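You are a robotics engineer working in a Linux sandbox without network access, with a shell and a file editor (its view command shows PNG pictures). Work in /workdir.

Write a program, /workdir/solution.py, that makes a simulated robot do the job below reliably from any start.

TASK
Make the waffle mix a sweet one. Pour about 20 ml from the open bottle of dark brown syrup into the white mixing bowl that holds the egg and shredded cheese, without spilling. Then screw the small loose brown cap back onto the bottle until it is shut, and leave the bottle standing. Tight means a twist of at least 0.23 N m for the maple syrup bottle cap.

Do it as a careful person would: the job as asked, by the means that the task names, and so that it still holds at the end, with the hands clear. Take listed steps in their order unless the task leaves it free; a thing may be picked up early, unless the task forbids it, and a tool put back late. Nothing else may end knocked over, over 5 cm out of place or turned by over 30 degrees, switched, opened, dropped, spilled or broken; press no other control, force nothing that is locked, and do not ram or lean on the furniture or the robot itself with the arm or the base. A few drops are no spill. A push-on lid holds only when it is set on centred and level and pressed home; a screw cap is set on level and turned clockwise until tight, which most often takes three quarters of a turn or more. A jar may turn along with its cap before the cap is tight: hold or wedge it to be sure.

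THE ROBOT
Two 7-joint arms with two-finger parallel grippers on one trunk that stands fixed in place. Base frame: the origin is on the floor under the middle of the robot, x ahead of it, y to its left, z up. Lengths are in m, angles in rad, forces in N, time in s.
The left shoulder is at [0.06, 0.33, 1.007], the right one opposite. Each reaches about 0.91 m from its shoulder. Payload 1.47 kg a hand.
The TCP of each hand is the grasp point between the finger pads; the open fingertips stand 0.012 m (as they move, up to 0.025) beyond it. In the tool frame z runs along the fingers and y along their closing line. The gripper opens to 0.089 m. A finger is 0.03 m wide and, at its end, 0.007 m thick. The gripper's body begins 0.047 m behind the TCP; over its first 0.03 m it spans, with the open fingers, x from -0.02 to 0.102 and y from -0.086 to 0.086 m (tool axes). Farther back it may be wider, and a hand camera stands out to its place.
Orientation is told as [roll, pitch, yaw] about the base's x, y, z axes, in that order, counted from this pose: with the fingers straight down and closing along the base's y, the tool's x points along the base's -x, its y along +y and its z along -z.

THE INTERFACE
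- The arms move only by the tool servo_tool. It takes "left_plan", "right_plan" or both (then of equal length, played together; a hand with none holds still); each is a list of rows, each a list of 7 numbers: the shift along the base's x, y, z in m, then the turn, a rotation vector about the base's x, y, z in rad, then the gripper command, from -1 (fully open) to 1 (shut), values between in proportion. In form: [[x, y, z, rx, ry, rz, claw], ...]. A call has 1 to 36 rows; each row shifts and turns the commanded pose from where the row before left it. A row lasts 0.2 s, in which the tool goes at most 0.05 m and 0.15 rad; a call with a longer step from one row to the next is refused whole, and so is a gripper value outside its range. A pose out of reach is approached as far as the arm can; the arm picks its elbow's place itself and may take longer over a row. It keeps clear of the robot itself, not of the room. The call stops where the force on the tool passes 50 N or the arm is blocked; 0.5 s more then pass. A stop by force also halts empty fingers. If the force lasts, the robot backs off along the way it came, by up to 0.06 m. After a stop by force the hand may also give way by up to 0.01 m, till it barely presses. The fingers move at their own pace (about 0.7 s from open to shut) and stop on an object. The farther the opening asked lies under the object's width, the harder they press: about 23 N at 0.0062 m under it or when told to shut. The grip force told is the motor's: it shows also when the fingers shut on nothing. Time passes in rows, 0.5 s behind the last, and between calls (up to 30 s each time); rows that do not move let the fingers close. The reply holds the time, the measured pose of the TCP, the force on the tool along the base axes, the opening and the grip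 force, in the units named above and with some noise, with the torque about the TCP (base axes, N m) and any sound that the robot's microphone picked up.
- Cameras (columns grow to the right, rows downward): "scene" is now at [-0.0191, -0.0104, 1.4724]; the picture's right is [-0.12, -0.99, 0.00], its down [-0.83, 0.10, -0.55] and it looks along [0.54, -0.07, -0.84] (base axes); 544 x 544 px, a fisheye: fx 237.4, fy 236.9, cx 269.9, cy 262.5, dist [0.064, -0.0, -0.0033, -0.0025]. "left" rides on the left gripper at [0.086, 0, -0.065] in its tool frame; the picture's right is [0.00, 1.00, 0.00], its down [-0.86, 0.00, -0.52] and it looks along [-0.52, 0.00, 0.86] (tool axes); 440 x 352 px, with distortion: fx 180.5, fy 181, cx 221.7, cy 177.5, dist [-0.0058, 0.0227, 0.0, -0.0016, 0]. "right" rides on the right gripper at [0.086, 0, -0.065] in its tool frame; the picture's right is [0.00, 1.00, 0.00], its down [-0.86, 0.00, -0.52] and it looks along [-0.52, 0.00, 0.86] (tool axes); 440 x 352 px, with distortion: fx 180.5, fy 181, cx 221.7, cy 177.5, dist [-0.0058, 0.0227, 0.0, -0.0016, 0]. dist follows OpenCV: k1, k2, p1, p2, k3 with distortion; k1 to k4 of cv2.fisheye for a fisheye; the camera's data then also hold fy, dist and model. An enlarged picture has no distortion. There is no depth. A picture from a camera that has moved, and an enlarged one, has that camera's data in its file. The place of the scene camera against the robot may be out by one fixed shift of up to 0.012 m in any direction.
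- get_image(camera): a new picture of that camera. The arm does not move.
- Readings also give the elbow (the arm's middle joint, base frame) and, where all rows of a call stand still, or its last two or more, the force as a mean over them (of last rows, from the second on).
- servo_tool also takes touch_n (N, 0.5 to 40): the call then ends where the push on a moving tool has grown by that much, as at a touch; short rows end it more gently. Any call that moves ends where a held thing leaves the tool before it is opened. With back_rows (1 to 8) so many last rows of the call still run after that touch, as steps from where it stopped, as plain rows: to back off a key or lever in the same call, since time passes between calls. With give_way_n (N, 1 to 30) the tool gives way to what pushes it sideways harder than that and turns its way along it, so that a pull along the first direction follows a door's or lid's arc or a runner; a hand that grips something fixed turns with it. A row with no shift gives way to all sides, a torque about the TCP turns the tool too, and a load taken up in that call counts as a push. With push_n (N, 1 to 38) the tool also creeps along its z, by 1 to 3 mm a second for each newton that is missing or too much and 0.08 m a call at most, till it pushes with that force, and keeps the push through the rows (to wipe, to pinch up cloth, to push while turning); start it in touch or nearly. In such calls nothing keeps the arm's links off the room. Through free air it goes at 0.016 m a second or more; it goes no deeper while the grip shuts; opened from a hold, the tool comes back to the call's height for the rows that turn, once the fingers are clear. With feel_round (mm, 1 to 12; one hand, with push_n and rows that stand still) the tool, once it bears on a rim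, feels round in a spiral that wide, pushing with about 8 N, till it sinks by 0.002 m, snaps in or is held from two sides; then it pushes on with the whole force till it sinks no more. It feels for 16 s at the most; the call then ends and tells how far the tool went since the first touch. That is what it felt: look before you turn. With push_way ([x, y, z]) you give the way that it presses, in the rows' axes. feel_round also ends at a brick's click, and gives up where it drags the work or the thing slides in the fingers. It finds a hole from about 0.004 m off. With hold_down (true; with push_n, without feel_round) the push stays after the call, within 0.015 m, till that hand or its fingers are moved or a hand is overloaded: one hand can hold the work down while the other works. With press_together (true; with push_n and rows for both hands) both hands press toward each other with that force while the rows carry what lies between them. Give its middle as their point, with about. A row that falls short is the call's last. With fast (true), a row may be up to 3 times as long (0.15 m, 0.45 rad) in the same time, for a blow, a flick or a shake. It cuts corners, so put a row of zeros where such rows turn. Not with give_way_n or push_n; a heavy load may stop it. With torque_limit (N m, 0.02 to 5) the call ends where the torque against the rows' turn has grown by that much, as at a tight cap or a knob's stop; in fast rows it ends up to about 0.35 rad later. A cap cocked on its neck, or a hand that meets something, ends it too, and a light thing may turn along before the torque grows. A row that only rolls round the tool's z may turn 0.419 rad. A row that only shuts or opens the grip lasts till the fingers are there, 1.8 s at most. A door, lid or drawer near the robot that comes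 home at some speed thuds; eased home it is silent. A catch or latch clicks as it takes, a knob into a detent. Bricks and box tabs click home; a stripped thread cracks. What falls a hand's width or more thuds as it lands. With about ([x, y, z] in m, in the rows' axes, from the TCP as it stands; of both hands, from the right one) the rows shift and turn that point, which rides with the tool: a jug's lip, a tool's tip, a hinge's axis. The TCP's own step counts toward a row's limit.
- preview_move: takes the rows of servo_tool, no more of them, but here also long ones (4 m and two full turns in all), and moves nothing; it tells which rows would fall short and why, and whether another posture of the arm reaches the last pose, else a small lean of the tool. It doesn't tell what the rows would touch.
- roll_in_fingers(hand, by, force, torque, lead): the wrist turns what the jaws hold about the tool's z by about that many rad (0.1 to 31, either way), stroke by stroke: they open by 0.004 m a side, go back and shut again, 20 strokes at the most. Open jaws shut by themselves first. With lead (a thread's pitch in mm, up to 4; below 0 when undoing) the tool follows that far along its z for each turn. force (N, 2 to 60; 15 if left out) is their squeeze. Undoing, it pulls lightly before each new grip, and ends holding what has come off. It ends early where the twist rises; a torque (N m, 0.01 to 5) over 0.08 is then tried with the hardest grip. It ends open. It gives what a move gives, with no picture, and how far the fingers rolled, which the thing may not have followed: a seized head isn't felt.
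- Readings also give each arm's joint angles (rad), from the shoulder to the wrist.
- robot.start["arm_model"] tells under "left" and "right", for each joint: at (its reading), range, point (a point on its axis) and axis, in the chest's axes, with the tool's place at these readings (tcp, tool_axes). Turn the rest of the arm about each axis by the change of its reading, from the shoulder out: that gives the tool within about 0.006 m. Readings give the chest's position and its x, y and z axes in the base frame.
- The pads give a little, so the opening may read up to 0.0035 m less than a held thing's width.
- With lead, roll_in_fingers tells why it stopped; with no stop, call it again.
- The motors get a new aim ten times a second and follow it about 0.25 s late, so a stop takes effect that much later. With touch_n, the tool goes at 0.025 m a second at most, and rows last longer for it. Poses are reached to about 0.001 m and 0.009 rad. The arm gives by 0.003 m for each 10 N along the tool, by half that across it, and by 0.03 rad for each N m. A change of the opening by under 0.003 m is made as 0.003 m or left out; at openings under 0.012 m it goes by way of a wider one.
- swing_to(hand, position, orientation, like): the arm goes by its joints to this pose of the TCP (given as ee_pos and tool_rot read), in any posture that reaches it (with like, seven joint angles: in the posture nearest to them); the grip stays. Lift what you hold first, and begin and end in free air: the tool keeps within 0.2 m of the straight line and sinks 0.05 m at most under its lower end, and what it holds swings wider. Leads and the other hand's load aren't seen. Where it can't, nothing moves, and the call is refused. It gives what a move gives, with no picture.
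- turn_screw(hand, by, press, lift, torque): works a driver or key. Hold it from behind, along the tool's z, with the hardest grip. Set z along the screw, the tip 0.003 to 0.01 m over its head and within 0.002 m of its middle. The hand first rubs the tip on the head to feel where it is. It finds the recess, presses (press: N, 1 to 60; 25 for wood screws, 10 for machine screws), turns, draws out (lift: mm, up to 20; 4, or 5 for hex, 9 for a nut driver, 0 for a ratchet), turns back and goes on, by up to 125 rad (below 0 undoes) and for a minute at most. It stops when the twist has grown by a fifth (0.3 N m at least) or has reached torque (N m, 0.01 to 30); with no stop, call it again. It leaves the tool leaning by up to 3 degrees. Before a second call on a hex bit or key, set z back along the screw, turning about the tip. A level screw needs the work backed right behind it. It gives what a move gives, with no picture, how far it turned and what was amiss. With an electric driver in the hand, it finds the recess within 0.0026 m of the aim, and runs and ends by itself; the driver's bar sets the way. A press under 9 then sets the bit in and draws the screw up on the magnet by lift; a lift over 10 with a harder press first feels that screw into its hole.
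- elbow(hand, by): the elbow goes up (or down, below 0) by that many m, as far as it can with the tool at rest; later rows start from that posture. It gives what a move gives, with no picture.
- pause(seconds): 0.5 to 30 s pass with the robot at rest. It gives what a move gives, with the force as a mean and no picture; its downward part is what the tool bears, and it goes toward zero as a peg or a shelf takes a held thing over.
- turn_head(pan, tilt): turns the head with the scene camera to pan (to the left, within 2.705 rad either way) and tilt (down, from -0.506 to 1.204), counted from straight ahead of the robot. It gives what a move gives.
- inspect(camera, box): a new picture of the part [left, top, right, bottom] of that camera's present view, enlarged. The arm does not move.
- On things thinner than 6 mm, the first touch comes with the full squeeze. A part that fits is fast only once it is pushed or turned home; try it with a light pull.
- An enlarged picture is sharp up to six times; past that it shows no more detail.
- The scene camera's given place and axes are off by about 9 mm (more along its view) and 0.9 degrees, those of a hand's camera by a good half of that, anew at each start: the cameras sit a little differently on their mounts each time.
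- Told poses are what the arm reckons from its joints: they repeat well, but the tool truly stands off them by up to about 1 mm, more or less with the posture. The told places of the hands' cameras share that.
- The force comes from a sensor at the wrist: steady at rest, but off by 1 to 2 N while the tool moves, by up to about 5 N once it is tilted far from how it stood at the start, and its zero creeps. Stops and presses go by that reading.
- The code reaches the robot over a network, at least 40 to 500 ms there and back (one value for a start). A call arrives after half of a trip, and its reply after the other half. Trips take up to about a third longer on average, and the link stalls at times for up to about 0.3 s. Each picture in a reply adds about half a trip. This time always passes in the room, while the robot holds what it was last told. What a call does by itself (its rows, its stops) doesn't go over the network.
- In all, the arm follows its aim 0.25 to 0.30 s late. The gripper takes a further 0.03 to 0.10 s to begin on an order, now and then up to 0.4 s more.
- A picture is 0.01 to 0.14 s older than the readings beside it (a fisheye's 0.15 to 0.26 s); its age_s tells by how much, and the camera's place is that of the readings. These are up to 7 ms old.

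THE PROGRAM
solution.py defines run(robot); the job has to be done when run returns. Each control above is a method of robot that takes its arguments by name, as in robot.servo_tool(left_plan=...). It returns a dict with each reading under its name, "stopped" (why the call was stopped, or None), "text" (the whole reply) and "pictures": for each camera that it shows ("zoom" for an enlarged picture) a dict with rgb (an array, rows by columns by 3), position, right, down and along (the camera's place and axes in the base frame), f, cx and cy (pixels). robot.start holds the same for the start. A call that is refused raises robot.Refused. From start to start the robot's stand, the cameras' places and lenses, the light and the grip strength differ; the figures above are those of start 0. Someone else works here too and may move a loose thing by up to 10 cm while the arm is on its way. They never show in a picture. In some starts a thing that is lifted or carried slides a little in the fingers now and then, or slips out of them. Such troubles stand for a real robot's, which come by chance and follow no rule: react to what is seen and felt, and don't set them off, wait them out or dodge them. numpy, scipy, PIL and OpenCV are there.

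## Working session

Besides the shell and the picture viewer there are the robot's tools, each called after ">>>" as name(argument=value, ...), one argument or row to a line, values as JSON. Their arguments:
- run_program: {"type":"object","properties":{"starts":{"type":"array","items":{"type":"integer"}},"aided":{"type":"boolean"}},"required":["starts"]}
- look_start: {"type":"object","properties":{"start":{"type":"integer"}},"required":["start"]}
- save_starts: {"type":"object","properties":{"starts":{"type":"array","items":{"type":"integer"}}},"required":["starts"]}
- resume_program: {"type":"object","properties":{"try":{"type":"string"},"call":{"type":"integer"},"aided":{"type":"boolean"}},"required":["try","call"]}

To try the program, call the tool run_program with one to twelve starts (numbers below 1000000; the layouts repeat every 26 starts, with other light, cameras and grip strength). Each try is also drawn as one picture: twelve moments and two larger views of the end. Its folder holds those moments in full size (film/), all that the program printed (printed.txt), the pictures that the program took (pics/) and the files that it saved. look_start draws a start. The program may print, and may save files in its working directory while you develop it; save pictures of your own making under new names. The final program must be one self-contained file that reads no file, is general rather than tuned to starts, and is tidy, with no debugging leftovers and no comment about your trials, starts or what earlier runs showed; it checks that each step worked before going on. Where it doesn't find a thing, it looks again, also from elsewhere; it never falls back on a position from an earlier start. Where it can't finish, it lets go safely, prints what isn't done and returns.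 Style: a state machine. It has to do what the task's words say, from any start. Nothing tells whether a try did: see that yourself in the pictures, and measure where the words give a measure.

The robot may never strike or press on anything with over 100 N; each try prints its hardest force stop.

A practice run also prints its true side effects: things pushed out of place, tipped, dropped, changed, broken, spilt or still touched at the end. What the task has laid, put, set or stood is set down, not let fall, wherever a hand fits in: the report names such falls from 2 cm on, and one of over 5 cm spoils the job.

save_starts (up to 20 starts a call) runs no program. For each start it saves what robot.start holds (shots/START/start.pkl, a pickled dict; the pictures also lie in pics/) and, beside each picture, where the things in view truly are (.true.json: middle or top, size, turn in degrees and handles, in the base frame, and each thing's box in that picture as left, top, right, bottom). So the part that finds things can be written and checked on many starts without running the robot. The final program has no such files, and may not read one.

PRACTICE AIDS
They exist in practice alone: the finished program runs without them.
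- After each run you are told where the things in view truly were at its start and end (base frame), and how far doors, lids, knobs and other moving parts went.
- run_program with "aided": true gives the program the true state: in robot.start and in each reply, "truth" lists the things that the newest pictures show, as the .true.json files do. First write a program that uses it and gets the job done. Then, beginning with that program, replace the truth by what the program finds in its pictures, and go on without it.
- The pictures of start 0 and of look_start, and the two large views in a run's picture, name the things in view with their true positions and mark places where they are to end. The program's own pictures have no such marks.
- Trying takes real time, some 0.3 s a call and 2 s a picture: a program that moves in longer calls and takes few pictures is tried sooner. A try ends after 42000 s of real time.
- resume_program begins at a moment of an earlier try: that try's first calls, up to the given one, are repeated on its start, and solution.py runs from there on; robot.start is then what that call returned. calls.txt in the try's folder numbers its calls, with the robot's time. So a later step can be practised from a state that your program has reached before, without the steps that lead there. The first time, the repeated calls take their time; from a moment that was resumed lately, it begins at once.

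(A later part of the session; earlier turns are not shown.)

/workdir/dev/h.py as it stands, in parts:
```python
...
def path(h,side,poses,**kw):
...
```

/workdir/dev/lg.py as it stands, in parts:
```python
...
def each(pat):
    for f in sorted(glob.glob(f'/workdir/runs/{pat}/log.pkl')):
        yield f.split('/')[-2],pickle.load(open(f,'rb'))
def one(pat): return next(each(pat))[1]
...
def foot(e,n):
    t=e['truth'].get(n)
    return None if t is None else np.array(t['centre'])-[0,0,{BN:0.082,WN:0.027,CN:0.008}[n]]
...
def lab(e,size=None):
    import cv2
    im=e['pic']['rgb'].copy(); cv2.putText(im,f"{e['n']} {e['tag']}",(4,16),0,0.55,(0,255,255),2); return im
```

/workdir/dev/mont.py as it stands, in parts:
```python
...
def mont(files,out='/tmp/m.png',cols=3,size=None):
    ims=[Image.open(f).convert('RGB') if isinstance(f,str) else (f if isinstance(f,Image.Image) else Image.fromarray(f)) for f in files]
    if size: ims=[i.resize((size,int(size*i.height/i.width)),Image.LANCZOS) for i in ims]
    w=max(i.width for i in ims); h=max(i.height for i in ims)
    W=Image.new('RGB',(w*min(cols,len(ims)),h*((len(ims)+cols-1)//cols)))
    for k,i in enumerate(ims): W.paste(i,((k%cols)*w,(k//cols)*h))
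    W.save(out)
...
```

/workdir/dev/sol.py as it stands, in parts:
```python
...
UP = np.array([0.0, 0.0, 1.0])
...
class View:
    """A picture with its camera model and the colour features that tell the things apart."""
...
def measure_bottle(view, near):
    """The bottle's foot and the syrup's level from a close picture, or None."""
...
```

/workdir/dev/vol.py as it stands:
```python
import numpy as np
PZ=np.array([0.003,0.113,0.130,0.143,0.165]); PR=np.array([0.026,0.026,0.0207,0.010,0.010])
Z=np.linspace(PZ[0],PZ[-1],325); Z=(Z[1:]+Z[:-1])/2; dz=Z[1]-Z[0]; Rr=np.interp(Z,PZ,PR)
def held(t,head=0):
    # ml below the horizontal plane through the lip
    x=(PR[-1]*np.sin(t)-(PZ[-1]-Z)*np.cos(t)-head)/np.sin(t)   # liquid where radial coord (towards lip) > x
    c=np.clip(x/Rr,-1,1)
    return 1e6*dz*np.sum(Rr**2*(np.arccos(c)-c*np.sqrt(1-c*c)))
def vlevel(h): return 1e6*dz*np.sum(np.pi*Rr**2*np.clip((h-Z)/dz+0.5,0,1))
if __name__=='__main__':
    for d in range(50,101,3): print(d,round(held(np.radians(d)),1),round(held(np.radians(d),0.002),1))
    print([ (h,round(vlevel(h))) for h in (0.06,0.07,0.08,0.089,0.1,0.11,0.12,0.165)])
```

```bash
cd /workdir && cat dev/wrap.py dev/lg.py dev/mont.py; cat solution.py; ls; ls dev
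```

```text
"""dev wrapper: logs calls, compares with truth"""
import sys,pickle,json,importlib,warnings,traceback; sys.path.insert(0,'/workdir/dev')
import numpy as np
import sol
from sol import *
BN,WN,CN='maple syrup bottle','white mixing bowl','maple syrup bottle cap'
np.set_printoptions(precision=1,suppress=True,linewidth=200)
class Spy:
    def __init__(s,robot):
        s.r=robot; s.start=robot.start; s.Refused=robot.Refused; s.log=[]; s.truth={}; s.tag=''; s.last=robot.start; s.note(robot.start); s.lines=[]; s.first={}; s.n=0
    def note(s,d):
        for x in d.get('truth') or []: s.truth[x['name']]=x
        if 'left_ee_pos' in d: s.last=d
    def __getattr__(s,name):
        f=getattr(s.r,name)
        def call(**kw):
            d=f(**kw); s.note(d); s.n+=1
            e=dict(n=s.n,tag=s.tag,call=name,kw=kw,truth=json.loads(json.dumps(s.truth)),seen=[x['name'] for x in d.get('truth') or []],read={k:v for k,v in d.items() if k not in('pictures','truth','arm_model')})
            for k,p in (d.get('pictures') or {}).items(): e['pic']=p; e['cam']=k
            s.log.append(e)
            snd=[l for l in d.get('text','').split('\n') if 'sound' in l]
            if snd: s.say('SOUND',s.n,s.tag,snd)
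            return d
        return call
    def say(s,*a,loud=True):
        line=' '.join(str(x) for x in a); s.lines.append(line)
        if loud: print(line)
    def foot(s,n):
        t=s.truth.get(n)
        if t is None: return np.full(3,np.nan)
        return np.array(t['centre'])-[0,0,{BN:0.082,WN:0.027,CN:0.008}[n]]
def tagged(cls):
    for st in State:
        name=st.name.lower()
        def mk(name):
            base=getattr(cls,name)
            def f(self):
                self.robot.tag=name; self.robot.say('--',name,self.robot.n,self.robot.last['time_s'],loud=False)
                return base(self)
            return f
        setattr(cls,name,mk(name))
    return cls
class Dev(Job):
    def calibrate(s):
        n=super().calibrate(); r=s.robot
        r.say('cal R',s.right.camera_error*1000,'bottle err',(s.bottle-r.foot(BN))*1000,'bowl err',(s.bowl-r.foot(WN))*1000); return n
    def approach_bottle(s):
        super().approach_bottle(); v=s.right.look()
        s.right.enlarge(v.box(v.place(s.bottle,np.vstack([arc(BOTTLE_RADIUS, rise, 0, 315, 8) for rise in (0.0, SHOULDER_HEIGHT)])),1.3))
    def gauge(s):
        before=s.level; n=super().gauge(); r=s.robot
        r.say(f'gauge level {s.level*1000:.1f} poured {s.poured:.1f}',(s.bottle-r.foot(BN))*1000,loud=True); return n
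    def fetch_cap(s):
        n=super().fetch_cap(); r=s.robot; s.left.look()
        r.say('cal L',s.left.camera_error*1000,'cap in tool',(r.foot(CN)-s.left.position)@s.left.axes*1000); return n
    def choose_stand(s):
        n=super().choose_stand(); s.robot.say('stand',(s.stand-s.robot.foot(WN))*1000); return n
    def hold_bottle(s):
        n=super().hold_bottle(); r=s.robot; s.right.look(); r.say('hold err',(s.bottle-r.foot(BN))*1000); return n
    def seat_cap(s):
        r=s.robot; k=len(r.log)
        try: return super().seat_cap()
        finally:
            feels=[e for e in r.log[k:] if 'feel_round' in e['kw']]
            zs=[e['read']['left_ee_pos'] for e in r.log[k:] if 'touch_n' in e['kw'] or 'feel_round' in e['kw']]
            s.left.look(); s.right.look()
            r.say('seat feels',len(feels),[(np.array(z)-s.bottle-[0,0,0.192])*1000 for z in zs],'cap-bottle',(r.foot(CN)-r.foot(BN))*1000,r.truth[CN]['tilt'])
    def withdraw_left(s):
        r=s.robot; d=s.left.reply
        if 'fingers rolled' in d:
            s.left.look(); s.right.look()
            r.say('rolled',d.get('fingers rolled'),d['stopped'][-22:],'cap-bottle',(r.foot(CN)-r.foot(BN))*1000)
        super().withdraw_left()
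def go(robot,cls=Dev):
    spy=Spy(robot)
    class T(cls): pass
    try: tagged(T)(spy).run()
    finally:
        pickle.dump(spy.log,open('log.pkl','wb')); open('dev.txt','w').write('\n'.join(spy.lines)+'\n')
import pickle,glob,numpy as np
BN,WN,CN='maple syrup bottle','white mixing bowl','maple syrup bottle cap'
def logs(pat):
    out={}
    for f in sorted(glob.glob(f'/workdir/runs/{pat}/log.pkl')):
        out[f.split('/')[-2]]=pickle.load(open(f,'rb'))
    return out
def each(pat):
    for f in sorted(glob.glob(f'/workdir/runs/{pat}/log.pkl')):
        yield f.split('/')[-2],pickle.load(open(f,'rb'))
def one(pat): return next(each(pat))[1]
def get(log,tag):
    for e in log:
        if e['tag']==tag: return e
def foot(e,n):
    t=e['truth'].get(n)
    return None if t is None else np.array(t['centre'])-[0,0,{BN:0.082,WN:0.027,CN:0.008}[n]]
def pics(log,tag=None,cam=None,call=None):
    return [e for e in log if 'pic' in e and (tag is None or e['tag']==tag) and (cam is None or e['kw'].get('camera')==cam) and (call is None or e['call']==call)]
def lab(e,size=None):
    import cv2
    im=e['pic']['rgb'].copy(); cv2.putText(im,f"{e['n']} {e['tag']}",(4,16),0,0.55,(0,255,255),2); return im
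import sys
from PIL import Image
def mont(files,out='/tmp/m.png',cols=3,size=None):
    ims=[Image.open(f).convert('RGB') if isinstance(f,str) else (f if isinstance(f,Image.Image) else Image.fromarray(f)) for f in files]
    if size: ims=[i.resize((size,int(size*i.height/i.width)),Image.LANCZOS) for i in ims]
    w=max(i.width for i in ims); h=max(i.height for i in ims)
    W=Image.new('RGB',(w*min(cols,len(ims)),h*((len(ims)+cols-1)//cols)))
    for k,i in enumerate(ims): W.paste(i,((k%cols)*w,(k//cols)*h))
    W.save(out)
if __name__=='__main__':
    mont(sys.argv[3:],cols=int(sys.argv[1]),size=int(sys.argv[2]) or None)
import sys; sys.path.insert(0,'/workdir/dev')
from wrap import *
def run(robot): go(robot)
dev
pics
runs
shots
solution.py
src
start0
__pycache__
collect1.py
flow1.py
h.py
kin.py
ld.py
lg.py
mont.py
sol.py
t1.py
t10.py
t2.py
t3.py
t4.py
t5.py
t6.py
t7.py
t8.py
t9.py
vis.py
vol.py
wrap.py
```

```bash
cd /workdir && ls runs | tail -30; ls runs/015*13*/ runs/015*13*/film; du -sh runs; df -h . | tail -1; cat dev/flow1.py; cat dev/t10.py
```

```text
002_start1
004_start0
005_start0
006_start0
007_start0
008_start0
009_start0
010_start0
011_start1
011_start2
011_start3
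011_start4
011_start5
011_start6
011_start7
011_start8
012_start10
012_start2
012_start6
012_start7
012_start9
013_start11
013_start12
014_start13
014_start14
015_start13
015_start14
015_start15
runs/015_start13/:
calls.txt
dev.txt
film
film.png
log.pkl
pics
printed.txt
solution.py

runs/015_start13/film:
00_0s.png
01_20s.png
02_33s.png
03_52s.png
04_73s.png
05_91s.png
06_110s.png
07_131s.png
08_160s.png
09_190s.png
10_211s.png
11_255s.png
777M	runs
/dev/vda        252G  2.3G   79G   3% /
import sys; sys.path.insert(0,'/workdir/dev')
from h import *
from vis import *
from t3 import search_bottle
import vol
from scipy.optimize import brentq
BN,WN,CN='maple syrup bottle','white mixing bowl','maple syrup bottle cap'
def outline(view,p,grow):
    foot=p[:3]; level=p[3]; r=BOTTLE_RADIUS+grow
    s=np.vstack([arc(0.0261+grow,level+grow/2,-75,75,40), sides(r,0.006,0.108,24,grazing(view,foot,r)), arc(r,-grow/2,120,240,32)])
    s[:,1]+=p[4]*s[:,2]/0.1
    return view.place(foot,s)
def level(pic,B):
    v=View(pic); B=np.r_[B[:2],0.934]
    best=(-9,)
    feet=grid(B,0.03,0.003)
    for h in np.arange(0.02,0.116,0.006):
        i=v.at(v.light,feet,column(v,B,SYRUP_RADIUS,SYRUP_FLOOR,h,6,-0.004))
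        o=v.at(v.light,feet,column(v,B,SYRUP_RADIUS,SYRUP_FLOOR,h,6,0.005))
        s=np.nan_to_num(np.clip(o-i,-0.5,1.2)).mean(1); k=s.argmax()
        if s[k]>best[0]: best=(s[k],feet[k],h)
    _,foot,h=best
    lin=np.exp(v.light); lin/=np.nanmedian(v.at(lin,foot,arc(0.035,0,100,260,20)))
    p,ok=fit_outline(v,lin,lambda p,g: outline(v,p,g),np.r_[foot,h,0],[4,2,1.2,1.2],0.05)
    return p[3],ok.mean()
def experiment(robot,pours,floor=False):
    h=H(robot); log=[]; rows=[]
    def T(n): return np.array(h.truth[n]['centre'])
    def keep(tag,c):
        log.append(dict(tag=tag,pic=c,truth=json.loads(json.dumps(h.truth)),read={k:v for k,v in h.last.items() if k not in('pictures','truth','text','arm_model')}))
        return c
    try:
        h.swing('left',[0.42,0.36,1.2],down_R(-np.pi/2),[0,-0.2,0,1.3,0,1.5,1.6])
        h.swing('right',[0.5,-0.3,1.17],side_R(-0.2,0),[0.3,-0.5,0,2.5,-2.5,0.7,2.6])
        h.note(robot.turn_head(pan=0.0,tilt=0.62))
        cs=keep('scene',h.pic('scene'))
        keep('scene_zoom',zoom_at(h,'scene',cs,T(WN),85))
        B=T(BN); W=T(WN); print('start',B,W)
        az=np.arctan2(B[1]+0.33,B[0]-0.06); yaw=az-0.3; R=side_R(yaw)
        def look():
            B=T(BN); G=np.array([B[0],B[1],1.014])
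            h.move('right',G-0.06*R[:,2]+[0,0,0.05],R)
            c=h.pic('right'); z=keep('near_zoom',zoom_at(h,'right',c,T(BN)-[0,0,0.025],80))
            return level(z,T(BN))
        h.move('right',np.array([B[0],B[1],1.014])-0.15*R[:,2]+[0,0,0.09],R); h.pic('right'); print('far',T(BN))
        lv,q=look(); print('level',round(lv*1000,2),q)
        for excess,secs in pours:
            for attempt in range(5):
                B=T(BN); G=np.array([B[0],B[1],1.014])
                h.move('right',G-0.002*R[:,2],R,v=0.02); h.move('right',g=1); keep('grip',h.pic('right'))
                p0=h.pose('right')[0]+[0,0,0.06]
                d=h.move('right',p0,v=0.015); keep('lift',h.pic('right'))
                sl=p0[2]+0.0025-T(BN)[2]
                if sl<0.007 and not d['stopped']: break
                print('slip',round(sl*1000),h.last['right_opening'],h.truth[BN]['tilt'])
                if h.last['right_opening']>0.05: h.move('right',p0-[0,0,0.07],R,v=0.005,touch_n=3)
                h.move('right',g=-1); look()
            onset=np.degrees(brentq(lambda t: vol.held(t)-vol.vlevel(lv),0.5,2.2))
            h.pic('scene'); W=T(WN)
            if floor: W=np.array([0.47,0.0,0])
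            P=np.array([W[0],W[1],1.06])+0.095*R[:,1]; n=16
            def tilt(t): return side_R(yaw,0,-np.radians(t))
            t0=onset-6
            path(h,'right',[(p0+(P-p0)*(k/n)**1.5,tilt(t0*k/n)) for k in range(1,n+1)])
            a=np.radians(excess+6); ax=-R[:,2]; m=int(round(secs/0.2))
            r=[[0,0,0,*map(float,ax*a/3),1]]*3+[[0,0,0,0,0,0,1]]*m+[[0,0,0,*map(float,-ax*a/3),1]]*3
            ta=h.last['time_s']; d=h.note(robot.servo_tool(right_plan=r)); tb=d['time_s']
            keep('tilt',h.pic('right')); p,Rt=h.pose('right'); intool=((T(BN)-p)@Rt*1000).round(1); tt=h.truth[BN]['tilt']
            h.note(robot.pause(seconds=1))
            path(h,'right',[(p0+(P-p0)*(k/n)**1.5,tilt(t0*k/n)) for k in range(n-1,-1,-1)])
            h.move('right',p0-[0,0,0.03],R); h.move('right',p0-[0,0,0.07],R,v=0.004,touch_n=3)
            h.move('right',g=-1)
            l2,q=look(); ml=(lv-l2)*np.pi*0.026**2*1e6
            print(f'lv {lv*1000:.1f} onset {onset:.1f} ex {excess} s {secs} dt {tb-ta:.1f} tilt {tt}/{t0:.1f} {intool} -> {ml:.2f} ml q {q:.2f}')
            rows.append(dict(lv=lv,l2=l2,onset=onset,excess=excess,secs=secs,dt=tb-ta,tilt=tt,t0=t0,ml=ml)); lv=l2
    finally:
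        pickle.dump(log,open('log.pkl','wb')); json.dump(rows,open('flow.json','w'))
from sol import *; from lg import *; from mont import *
import time
np.set_printoptions(precision=2,suppress=True,linewidth=160)
def tr(log,n,i):
    for e in log[i:]:
        if n in e['truth']: return np.r_[e['truth'][n]['centre'][:2],0.934]
def two(v,T,c,span,step,r,hs,ex,blur):
    f=grid(c,span,step); f=f[apart(f,c)<span]; n=apart(f,T)<ex
    a=search_column(v,f[n],r,hs,blur); b=search_column(v,f[~n],r,hs,blur)
    return f"{a[0]:.2f} {b[0]:.2f} {(b[1]-T)[:2]*1000}"
for k,log in each('01[13]*'):
    W=tr(log,WN,0); B=tr(log,BN,0); C=tr(log,CN,0)
    z=View(get(log,'scene_zoom')['pic']); w=measure_bowl(z,W); d=w-W
    t=time.time()
    print(k,'B',two(z,B+d,w,0.28,0.004,0.027,np.arange(0.045,0.113,0.008),0.05,0.004),'|',two(z,B+d,w,0.28,0.005,0.027,np.arange(0.045,0.113,0.01),0.05,0.005),'C',two(z,C+d,w,0.28,0.002,CAP_RADIUS,[CAP_HEIGHT],0.025,0.003),'|',two(z,C+d,w,0.28,0.003,CAP_RADIUS,[CAP_HEIGHT],0.025,0.004),round(time.time()-t,1))
```

View /workdir/start0/pics/000_scene.png

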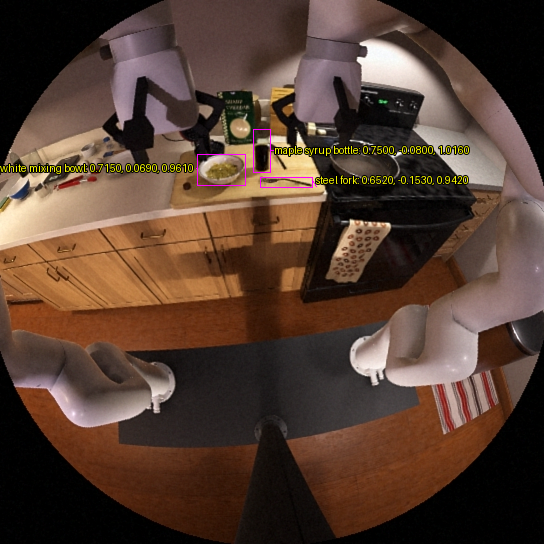

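View /workdir/runs/015_start15/film.png

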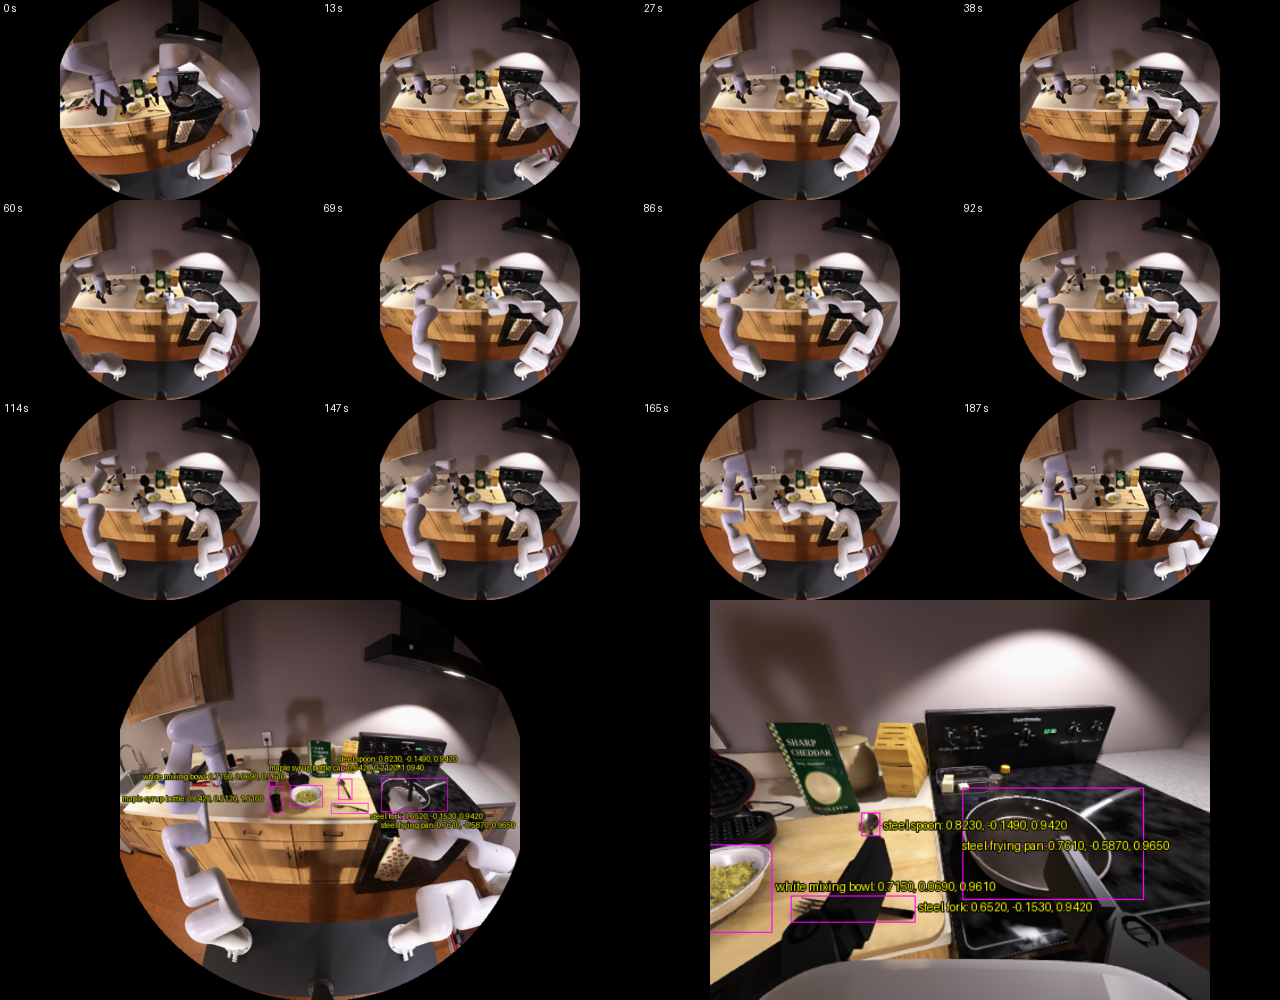

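```bash
cd /workdir && cat runs/015_start15/printed.txt | head -40; cat runs/015_start15/calls.txt | cut -c1-160 | sed -n 1,120p
```

```text
cal R [-0.5 -4.  -6.6] bottle err [-0.3 -0.8  6.1] bowl err [ 1.1 -2.8  6.1]
gauge level 91.5 poured 0.0 [-0.3 -1.4  5.7]
gauge level 80.1 poured 24.3 [-0.1 -1.1  6.8]
cal L [ 6.2 -1.  -0. ] cap in tool [-0.7 -0.  25.7]
stand [-75.2 141.4   6.8]
hold err [-0.8 -0.3  7.2]
seat feels 1 [array([-7. , -3. , -7.5]), array([-0.4, -0.5, -7.3]), array([  1.2,   1.8, -17.5])] cap-bottle [  0.   0. 154.] 0
rolled 4.433 o the torque asked for cap-bottle [  0.   1. 151.]
TIGHTEN: the left hand did not arrive: out of reach
RECOVER: the left hand did not arrive: out of reach
RECOVER: the left hand did not arrive: out of reach
RECOVER: the left hand did not arrive: out of reach
RECOVER: the left hand did not arrive: out of reach
RECOVER: the left hand did not arrive: out of reach
RECOVER: the left hand did not arrive: out of reach
RECOVER: the left hand did not arrive: out of reach
RECOVER: the left hand did not arrive: out of reach
RECOVER: the left hand did not arrive: out of reach
RECOVER: the left hand did not arrive: out of reach
RECOVER: the left hand did not arrive: out of reach
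RECOVER: the left hand did not arrive: out of reach
FINISH: the left hand did not arrive: out of reach
Not done: 24.3 ml are poured instead of 20.
The cap is tight.
1 5.2 s swing_to
2 11.4 s swing_to
3 12.7 s turn_head
4 12.9 s get_image
5 13.3 s inspect
6 16.8 s servo_tool
7 17.0 s get_image
8 17.4 s get_image
9 17.6 s inspect
10 19.4 s servo_tool
11 19.6 s get_image
12 19.9 s inspect
13 21.7 s servo_tool
14 21.9 s get_image
15 22.2 s inspect
16 26.8 s servo_tool
17 27.0 s get_image
18 27.4 s inspect
19 27.7 s get_image
20 27.9 s inspect
21 28.2 s get_image
22 30.8 s servo_tool
23 31.0 s get_image
24 31.3 s inspect
25 33.4 s servo_tool
26 33.5 s get_image
27 35.4 s servo_tool
28 37.1 s servo_tool
29 37.2 s get_image
30 37.5 s get_image
31 37.8 s inspect
32 41.2 s servo_tool
33 41.4 s get_image
34 46.0 s servo_tool
35 47.2 s servo_tool
36 51.0 s pause
37 53.8 s servo_tool
38 58.8 s servo_tool
39 60.0 s servo_tool
40 61.7 s servo_tool
41 61.9 s get_image
42 62.2 s inspect
43 62.5 s get_image
44 62.8 s inspect
45 64.3 s servo_tool
46 68.6 s servo_tool
47 68.8 s get_image
48 69.2 s inspect
49 71.8 s servo_tool
50 72.0 s get_image
51 72.3 s inspect
52 74.9 s servo_tool
53 75.1 s get_image
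54 75.4 s inspect
55 77.3 s servo_tool
56 80.1 s servo_tool
57 81.1 s servo_tool
58 82.3 s servo_tool
59 83.8 s servo_tool
60 84.0 s get_image
61 86.1 s servo_tool
62 86.3 s get_image
63 86.6 s inspect
64 87.0 s get_image
65 88.8 s servo_tool
66 89.6 s servo_tool
67 89.8 s get_image
68 90.2 s inspect
69 92.2 s servo_tool
70 92.4 s get_image
71 94.3 s servo_tool
72 96.0 s servo_tool
73 96.2 s get_image
74 101.1 s servo_tool
75 106.1 s servo_tool
76 107.4 s servo_tool
77 109.0 s servo_tool
78 109.2 s get_image
79 109.6 s inspect
80 111.9 s servo_tool
81 112.1 s get_image
82 114.0 s servo_tool
83 114.2 s get_image
84 116.1 s servo_tool
85 119.7 s servo_tool
86 120.5 s servo_tool
87 121.4 s servo_tool
88 123.1 s servo_tool
89 130.0 s servo_tool
90 130.2 s get_image
91 130.5 s get_image
92 147.4 s roll_in_fingers
93 147.6 s get_image
94 147.9 s get_image
95 149.0 s servo_tool
96 150.3 s servo_tool
97 156.3 s servo_tool
98 157.2 s servo_tool
99 158.1 s servo_tool
100 159.0 s servo_tool
101 159.9 s servo_tool
102 160.8 s servo_tool
103 161.7 s servo_tool
104 162.6 s servo_tool
105 163.4 s servo_tool
106 164.3 s servo_tool
107 165.3 s servo_tool
108 166.1 s servo_tool
109 167.0 s servo_tool
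110 167.9 s servo_tool
111 168.8 s servo_tool
112 169.7 s servo_tool
113 170.6 s servo_tool
114 171.4 s servo_tool
115 172.4 s servo_tool
116 173.5 s servo_tool
117 174.4 s servo_tool
118 175.2 s servo_tool
119 176.1 s servo_tool
120 177.0 s servo_tool
```

```bash
cd /workdir/dev && cat > t11.py <<'E'
from sol import *; from lg import *
np.set_printoptions(precision=1,suppress=True,linewidth=160)
for k,log in each('01[45]*'):
    z=[e for e in log if e['call']=='inspect' and e['kw']['camera']=='right'][0]
    T=foot(z,BN); v=View(z['pic']); out=[]
    for dz in (-0.06,-0.045,-0.03,0,0.03,0.045,0.06):
        ray=T+0.04*UP-v.eye; near=T+ray*dz/ray[2]
        m=measure_bottle(v,near)
        out.append('None' if m is None else f'{(m[0]-T)*1000}')
    print(k,(v.eye-T)*1000,out)
E
python t11.py
```

```text
014_start13 [-68.8   2.5 241.5] ['None', 'None', 'None', '[ 0.2  2.5 13.3]', '[ 0.2  2.5 13.3]', '[ 0.2  2.5 13.3]', '[ 0.2  2.5 13.3]']
014_start14 [-77.3   8.5 258.8] ['[3.2 3.  6.5]', '[3.2 3.  6.5]', '[3.2 3.  6.5]', '[3.2 3.  6.5]', '[3.2 3.  6.5]', '[3.2 3.  6.5]', 'None']
015_start13 [-217.4   -3.   270.6] ['None', 'None', '[-2.9  2.6 13.2]', '[-2.9  2.6 13.2]', '[-2.9  2.6 13.2]', '[-2.9  2.6 13.2]', '[-2.9  2.6 13.2]']
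015_start14 [-243.7    3.3  299.5] ['[2.  2.7 8. ]', '[2.  2.7 8. ]', '[2.  2.7 8. ]', '[2.  2.7 8. ]', '[2.  2.7 8. ]', '[2.  2.7 8. ]', 'None']
015_start15 [-194.9   -9.8  305.1] ['None', '[ 7.1 -6.1  6.2]', '[ 7.1 -6.1  6.2]', '[ 7.1 -6.1  6.2]', '[ 7.1 -6.1  6.2]', '[ 7.1 -6.1  6.2]', 'None']
```

```bash
cd /workdir/dev && cat > /tmp/a.py <<'E'
import sys; sys.path.insert(0,'/workdir/dev')
from lg import *; from mont import *
log=one('015_start15')
es=[e for e in log if 'pic' in e and e['n'] in (9,24,26,33,53,54,60,64,90,91,93,94)]
mont([lab(e) for e in es],cols=4,size=400)
E
python /tmp/a.py
```

```text
(no output)
```

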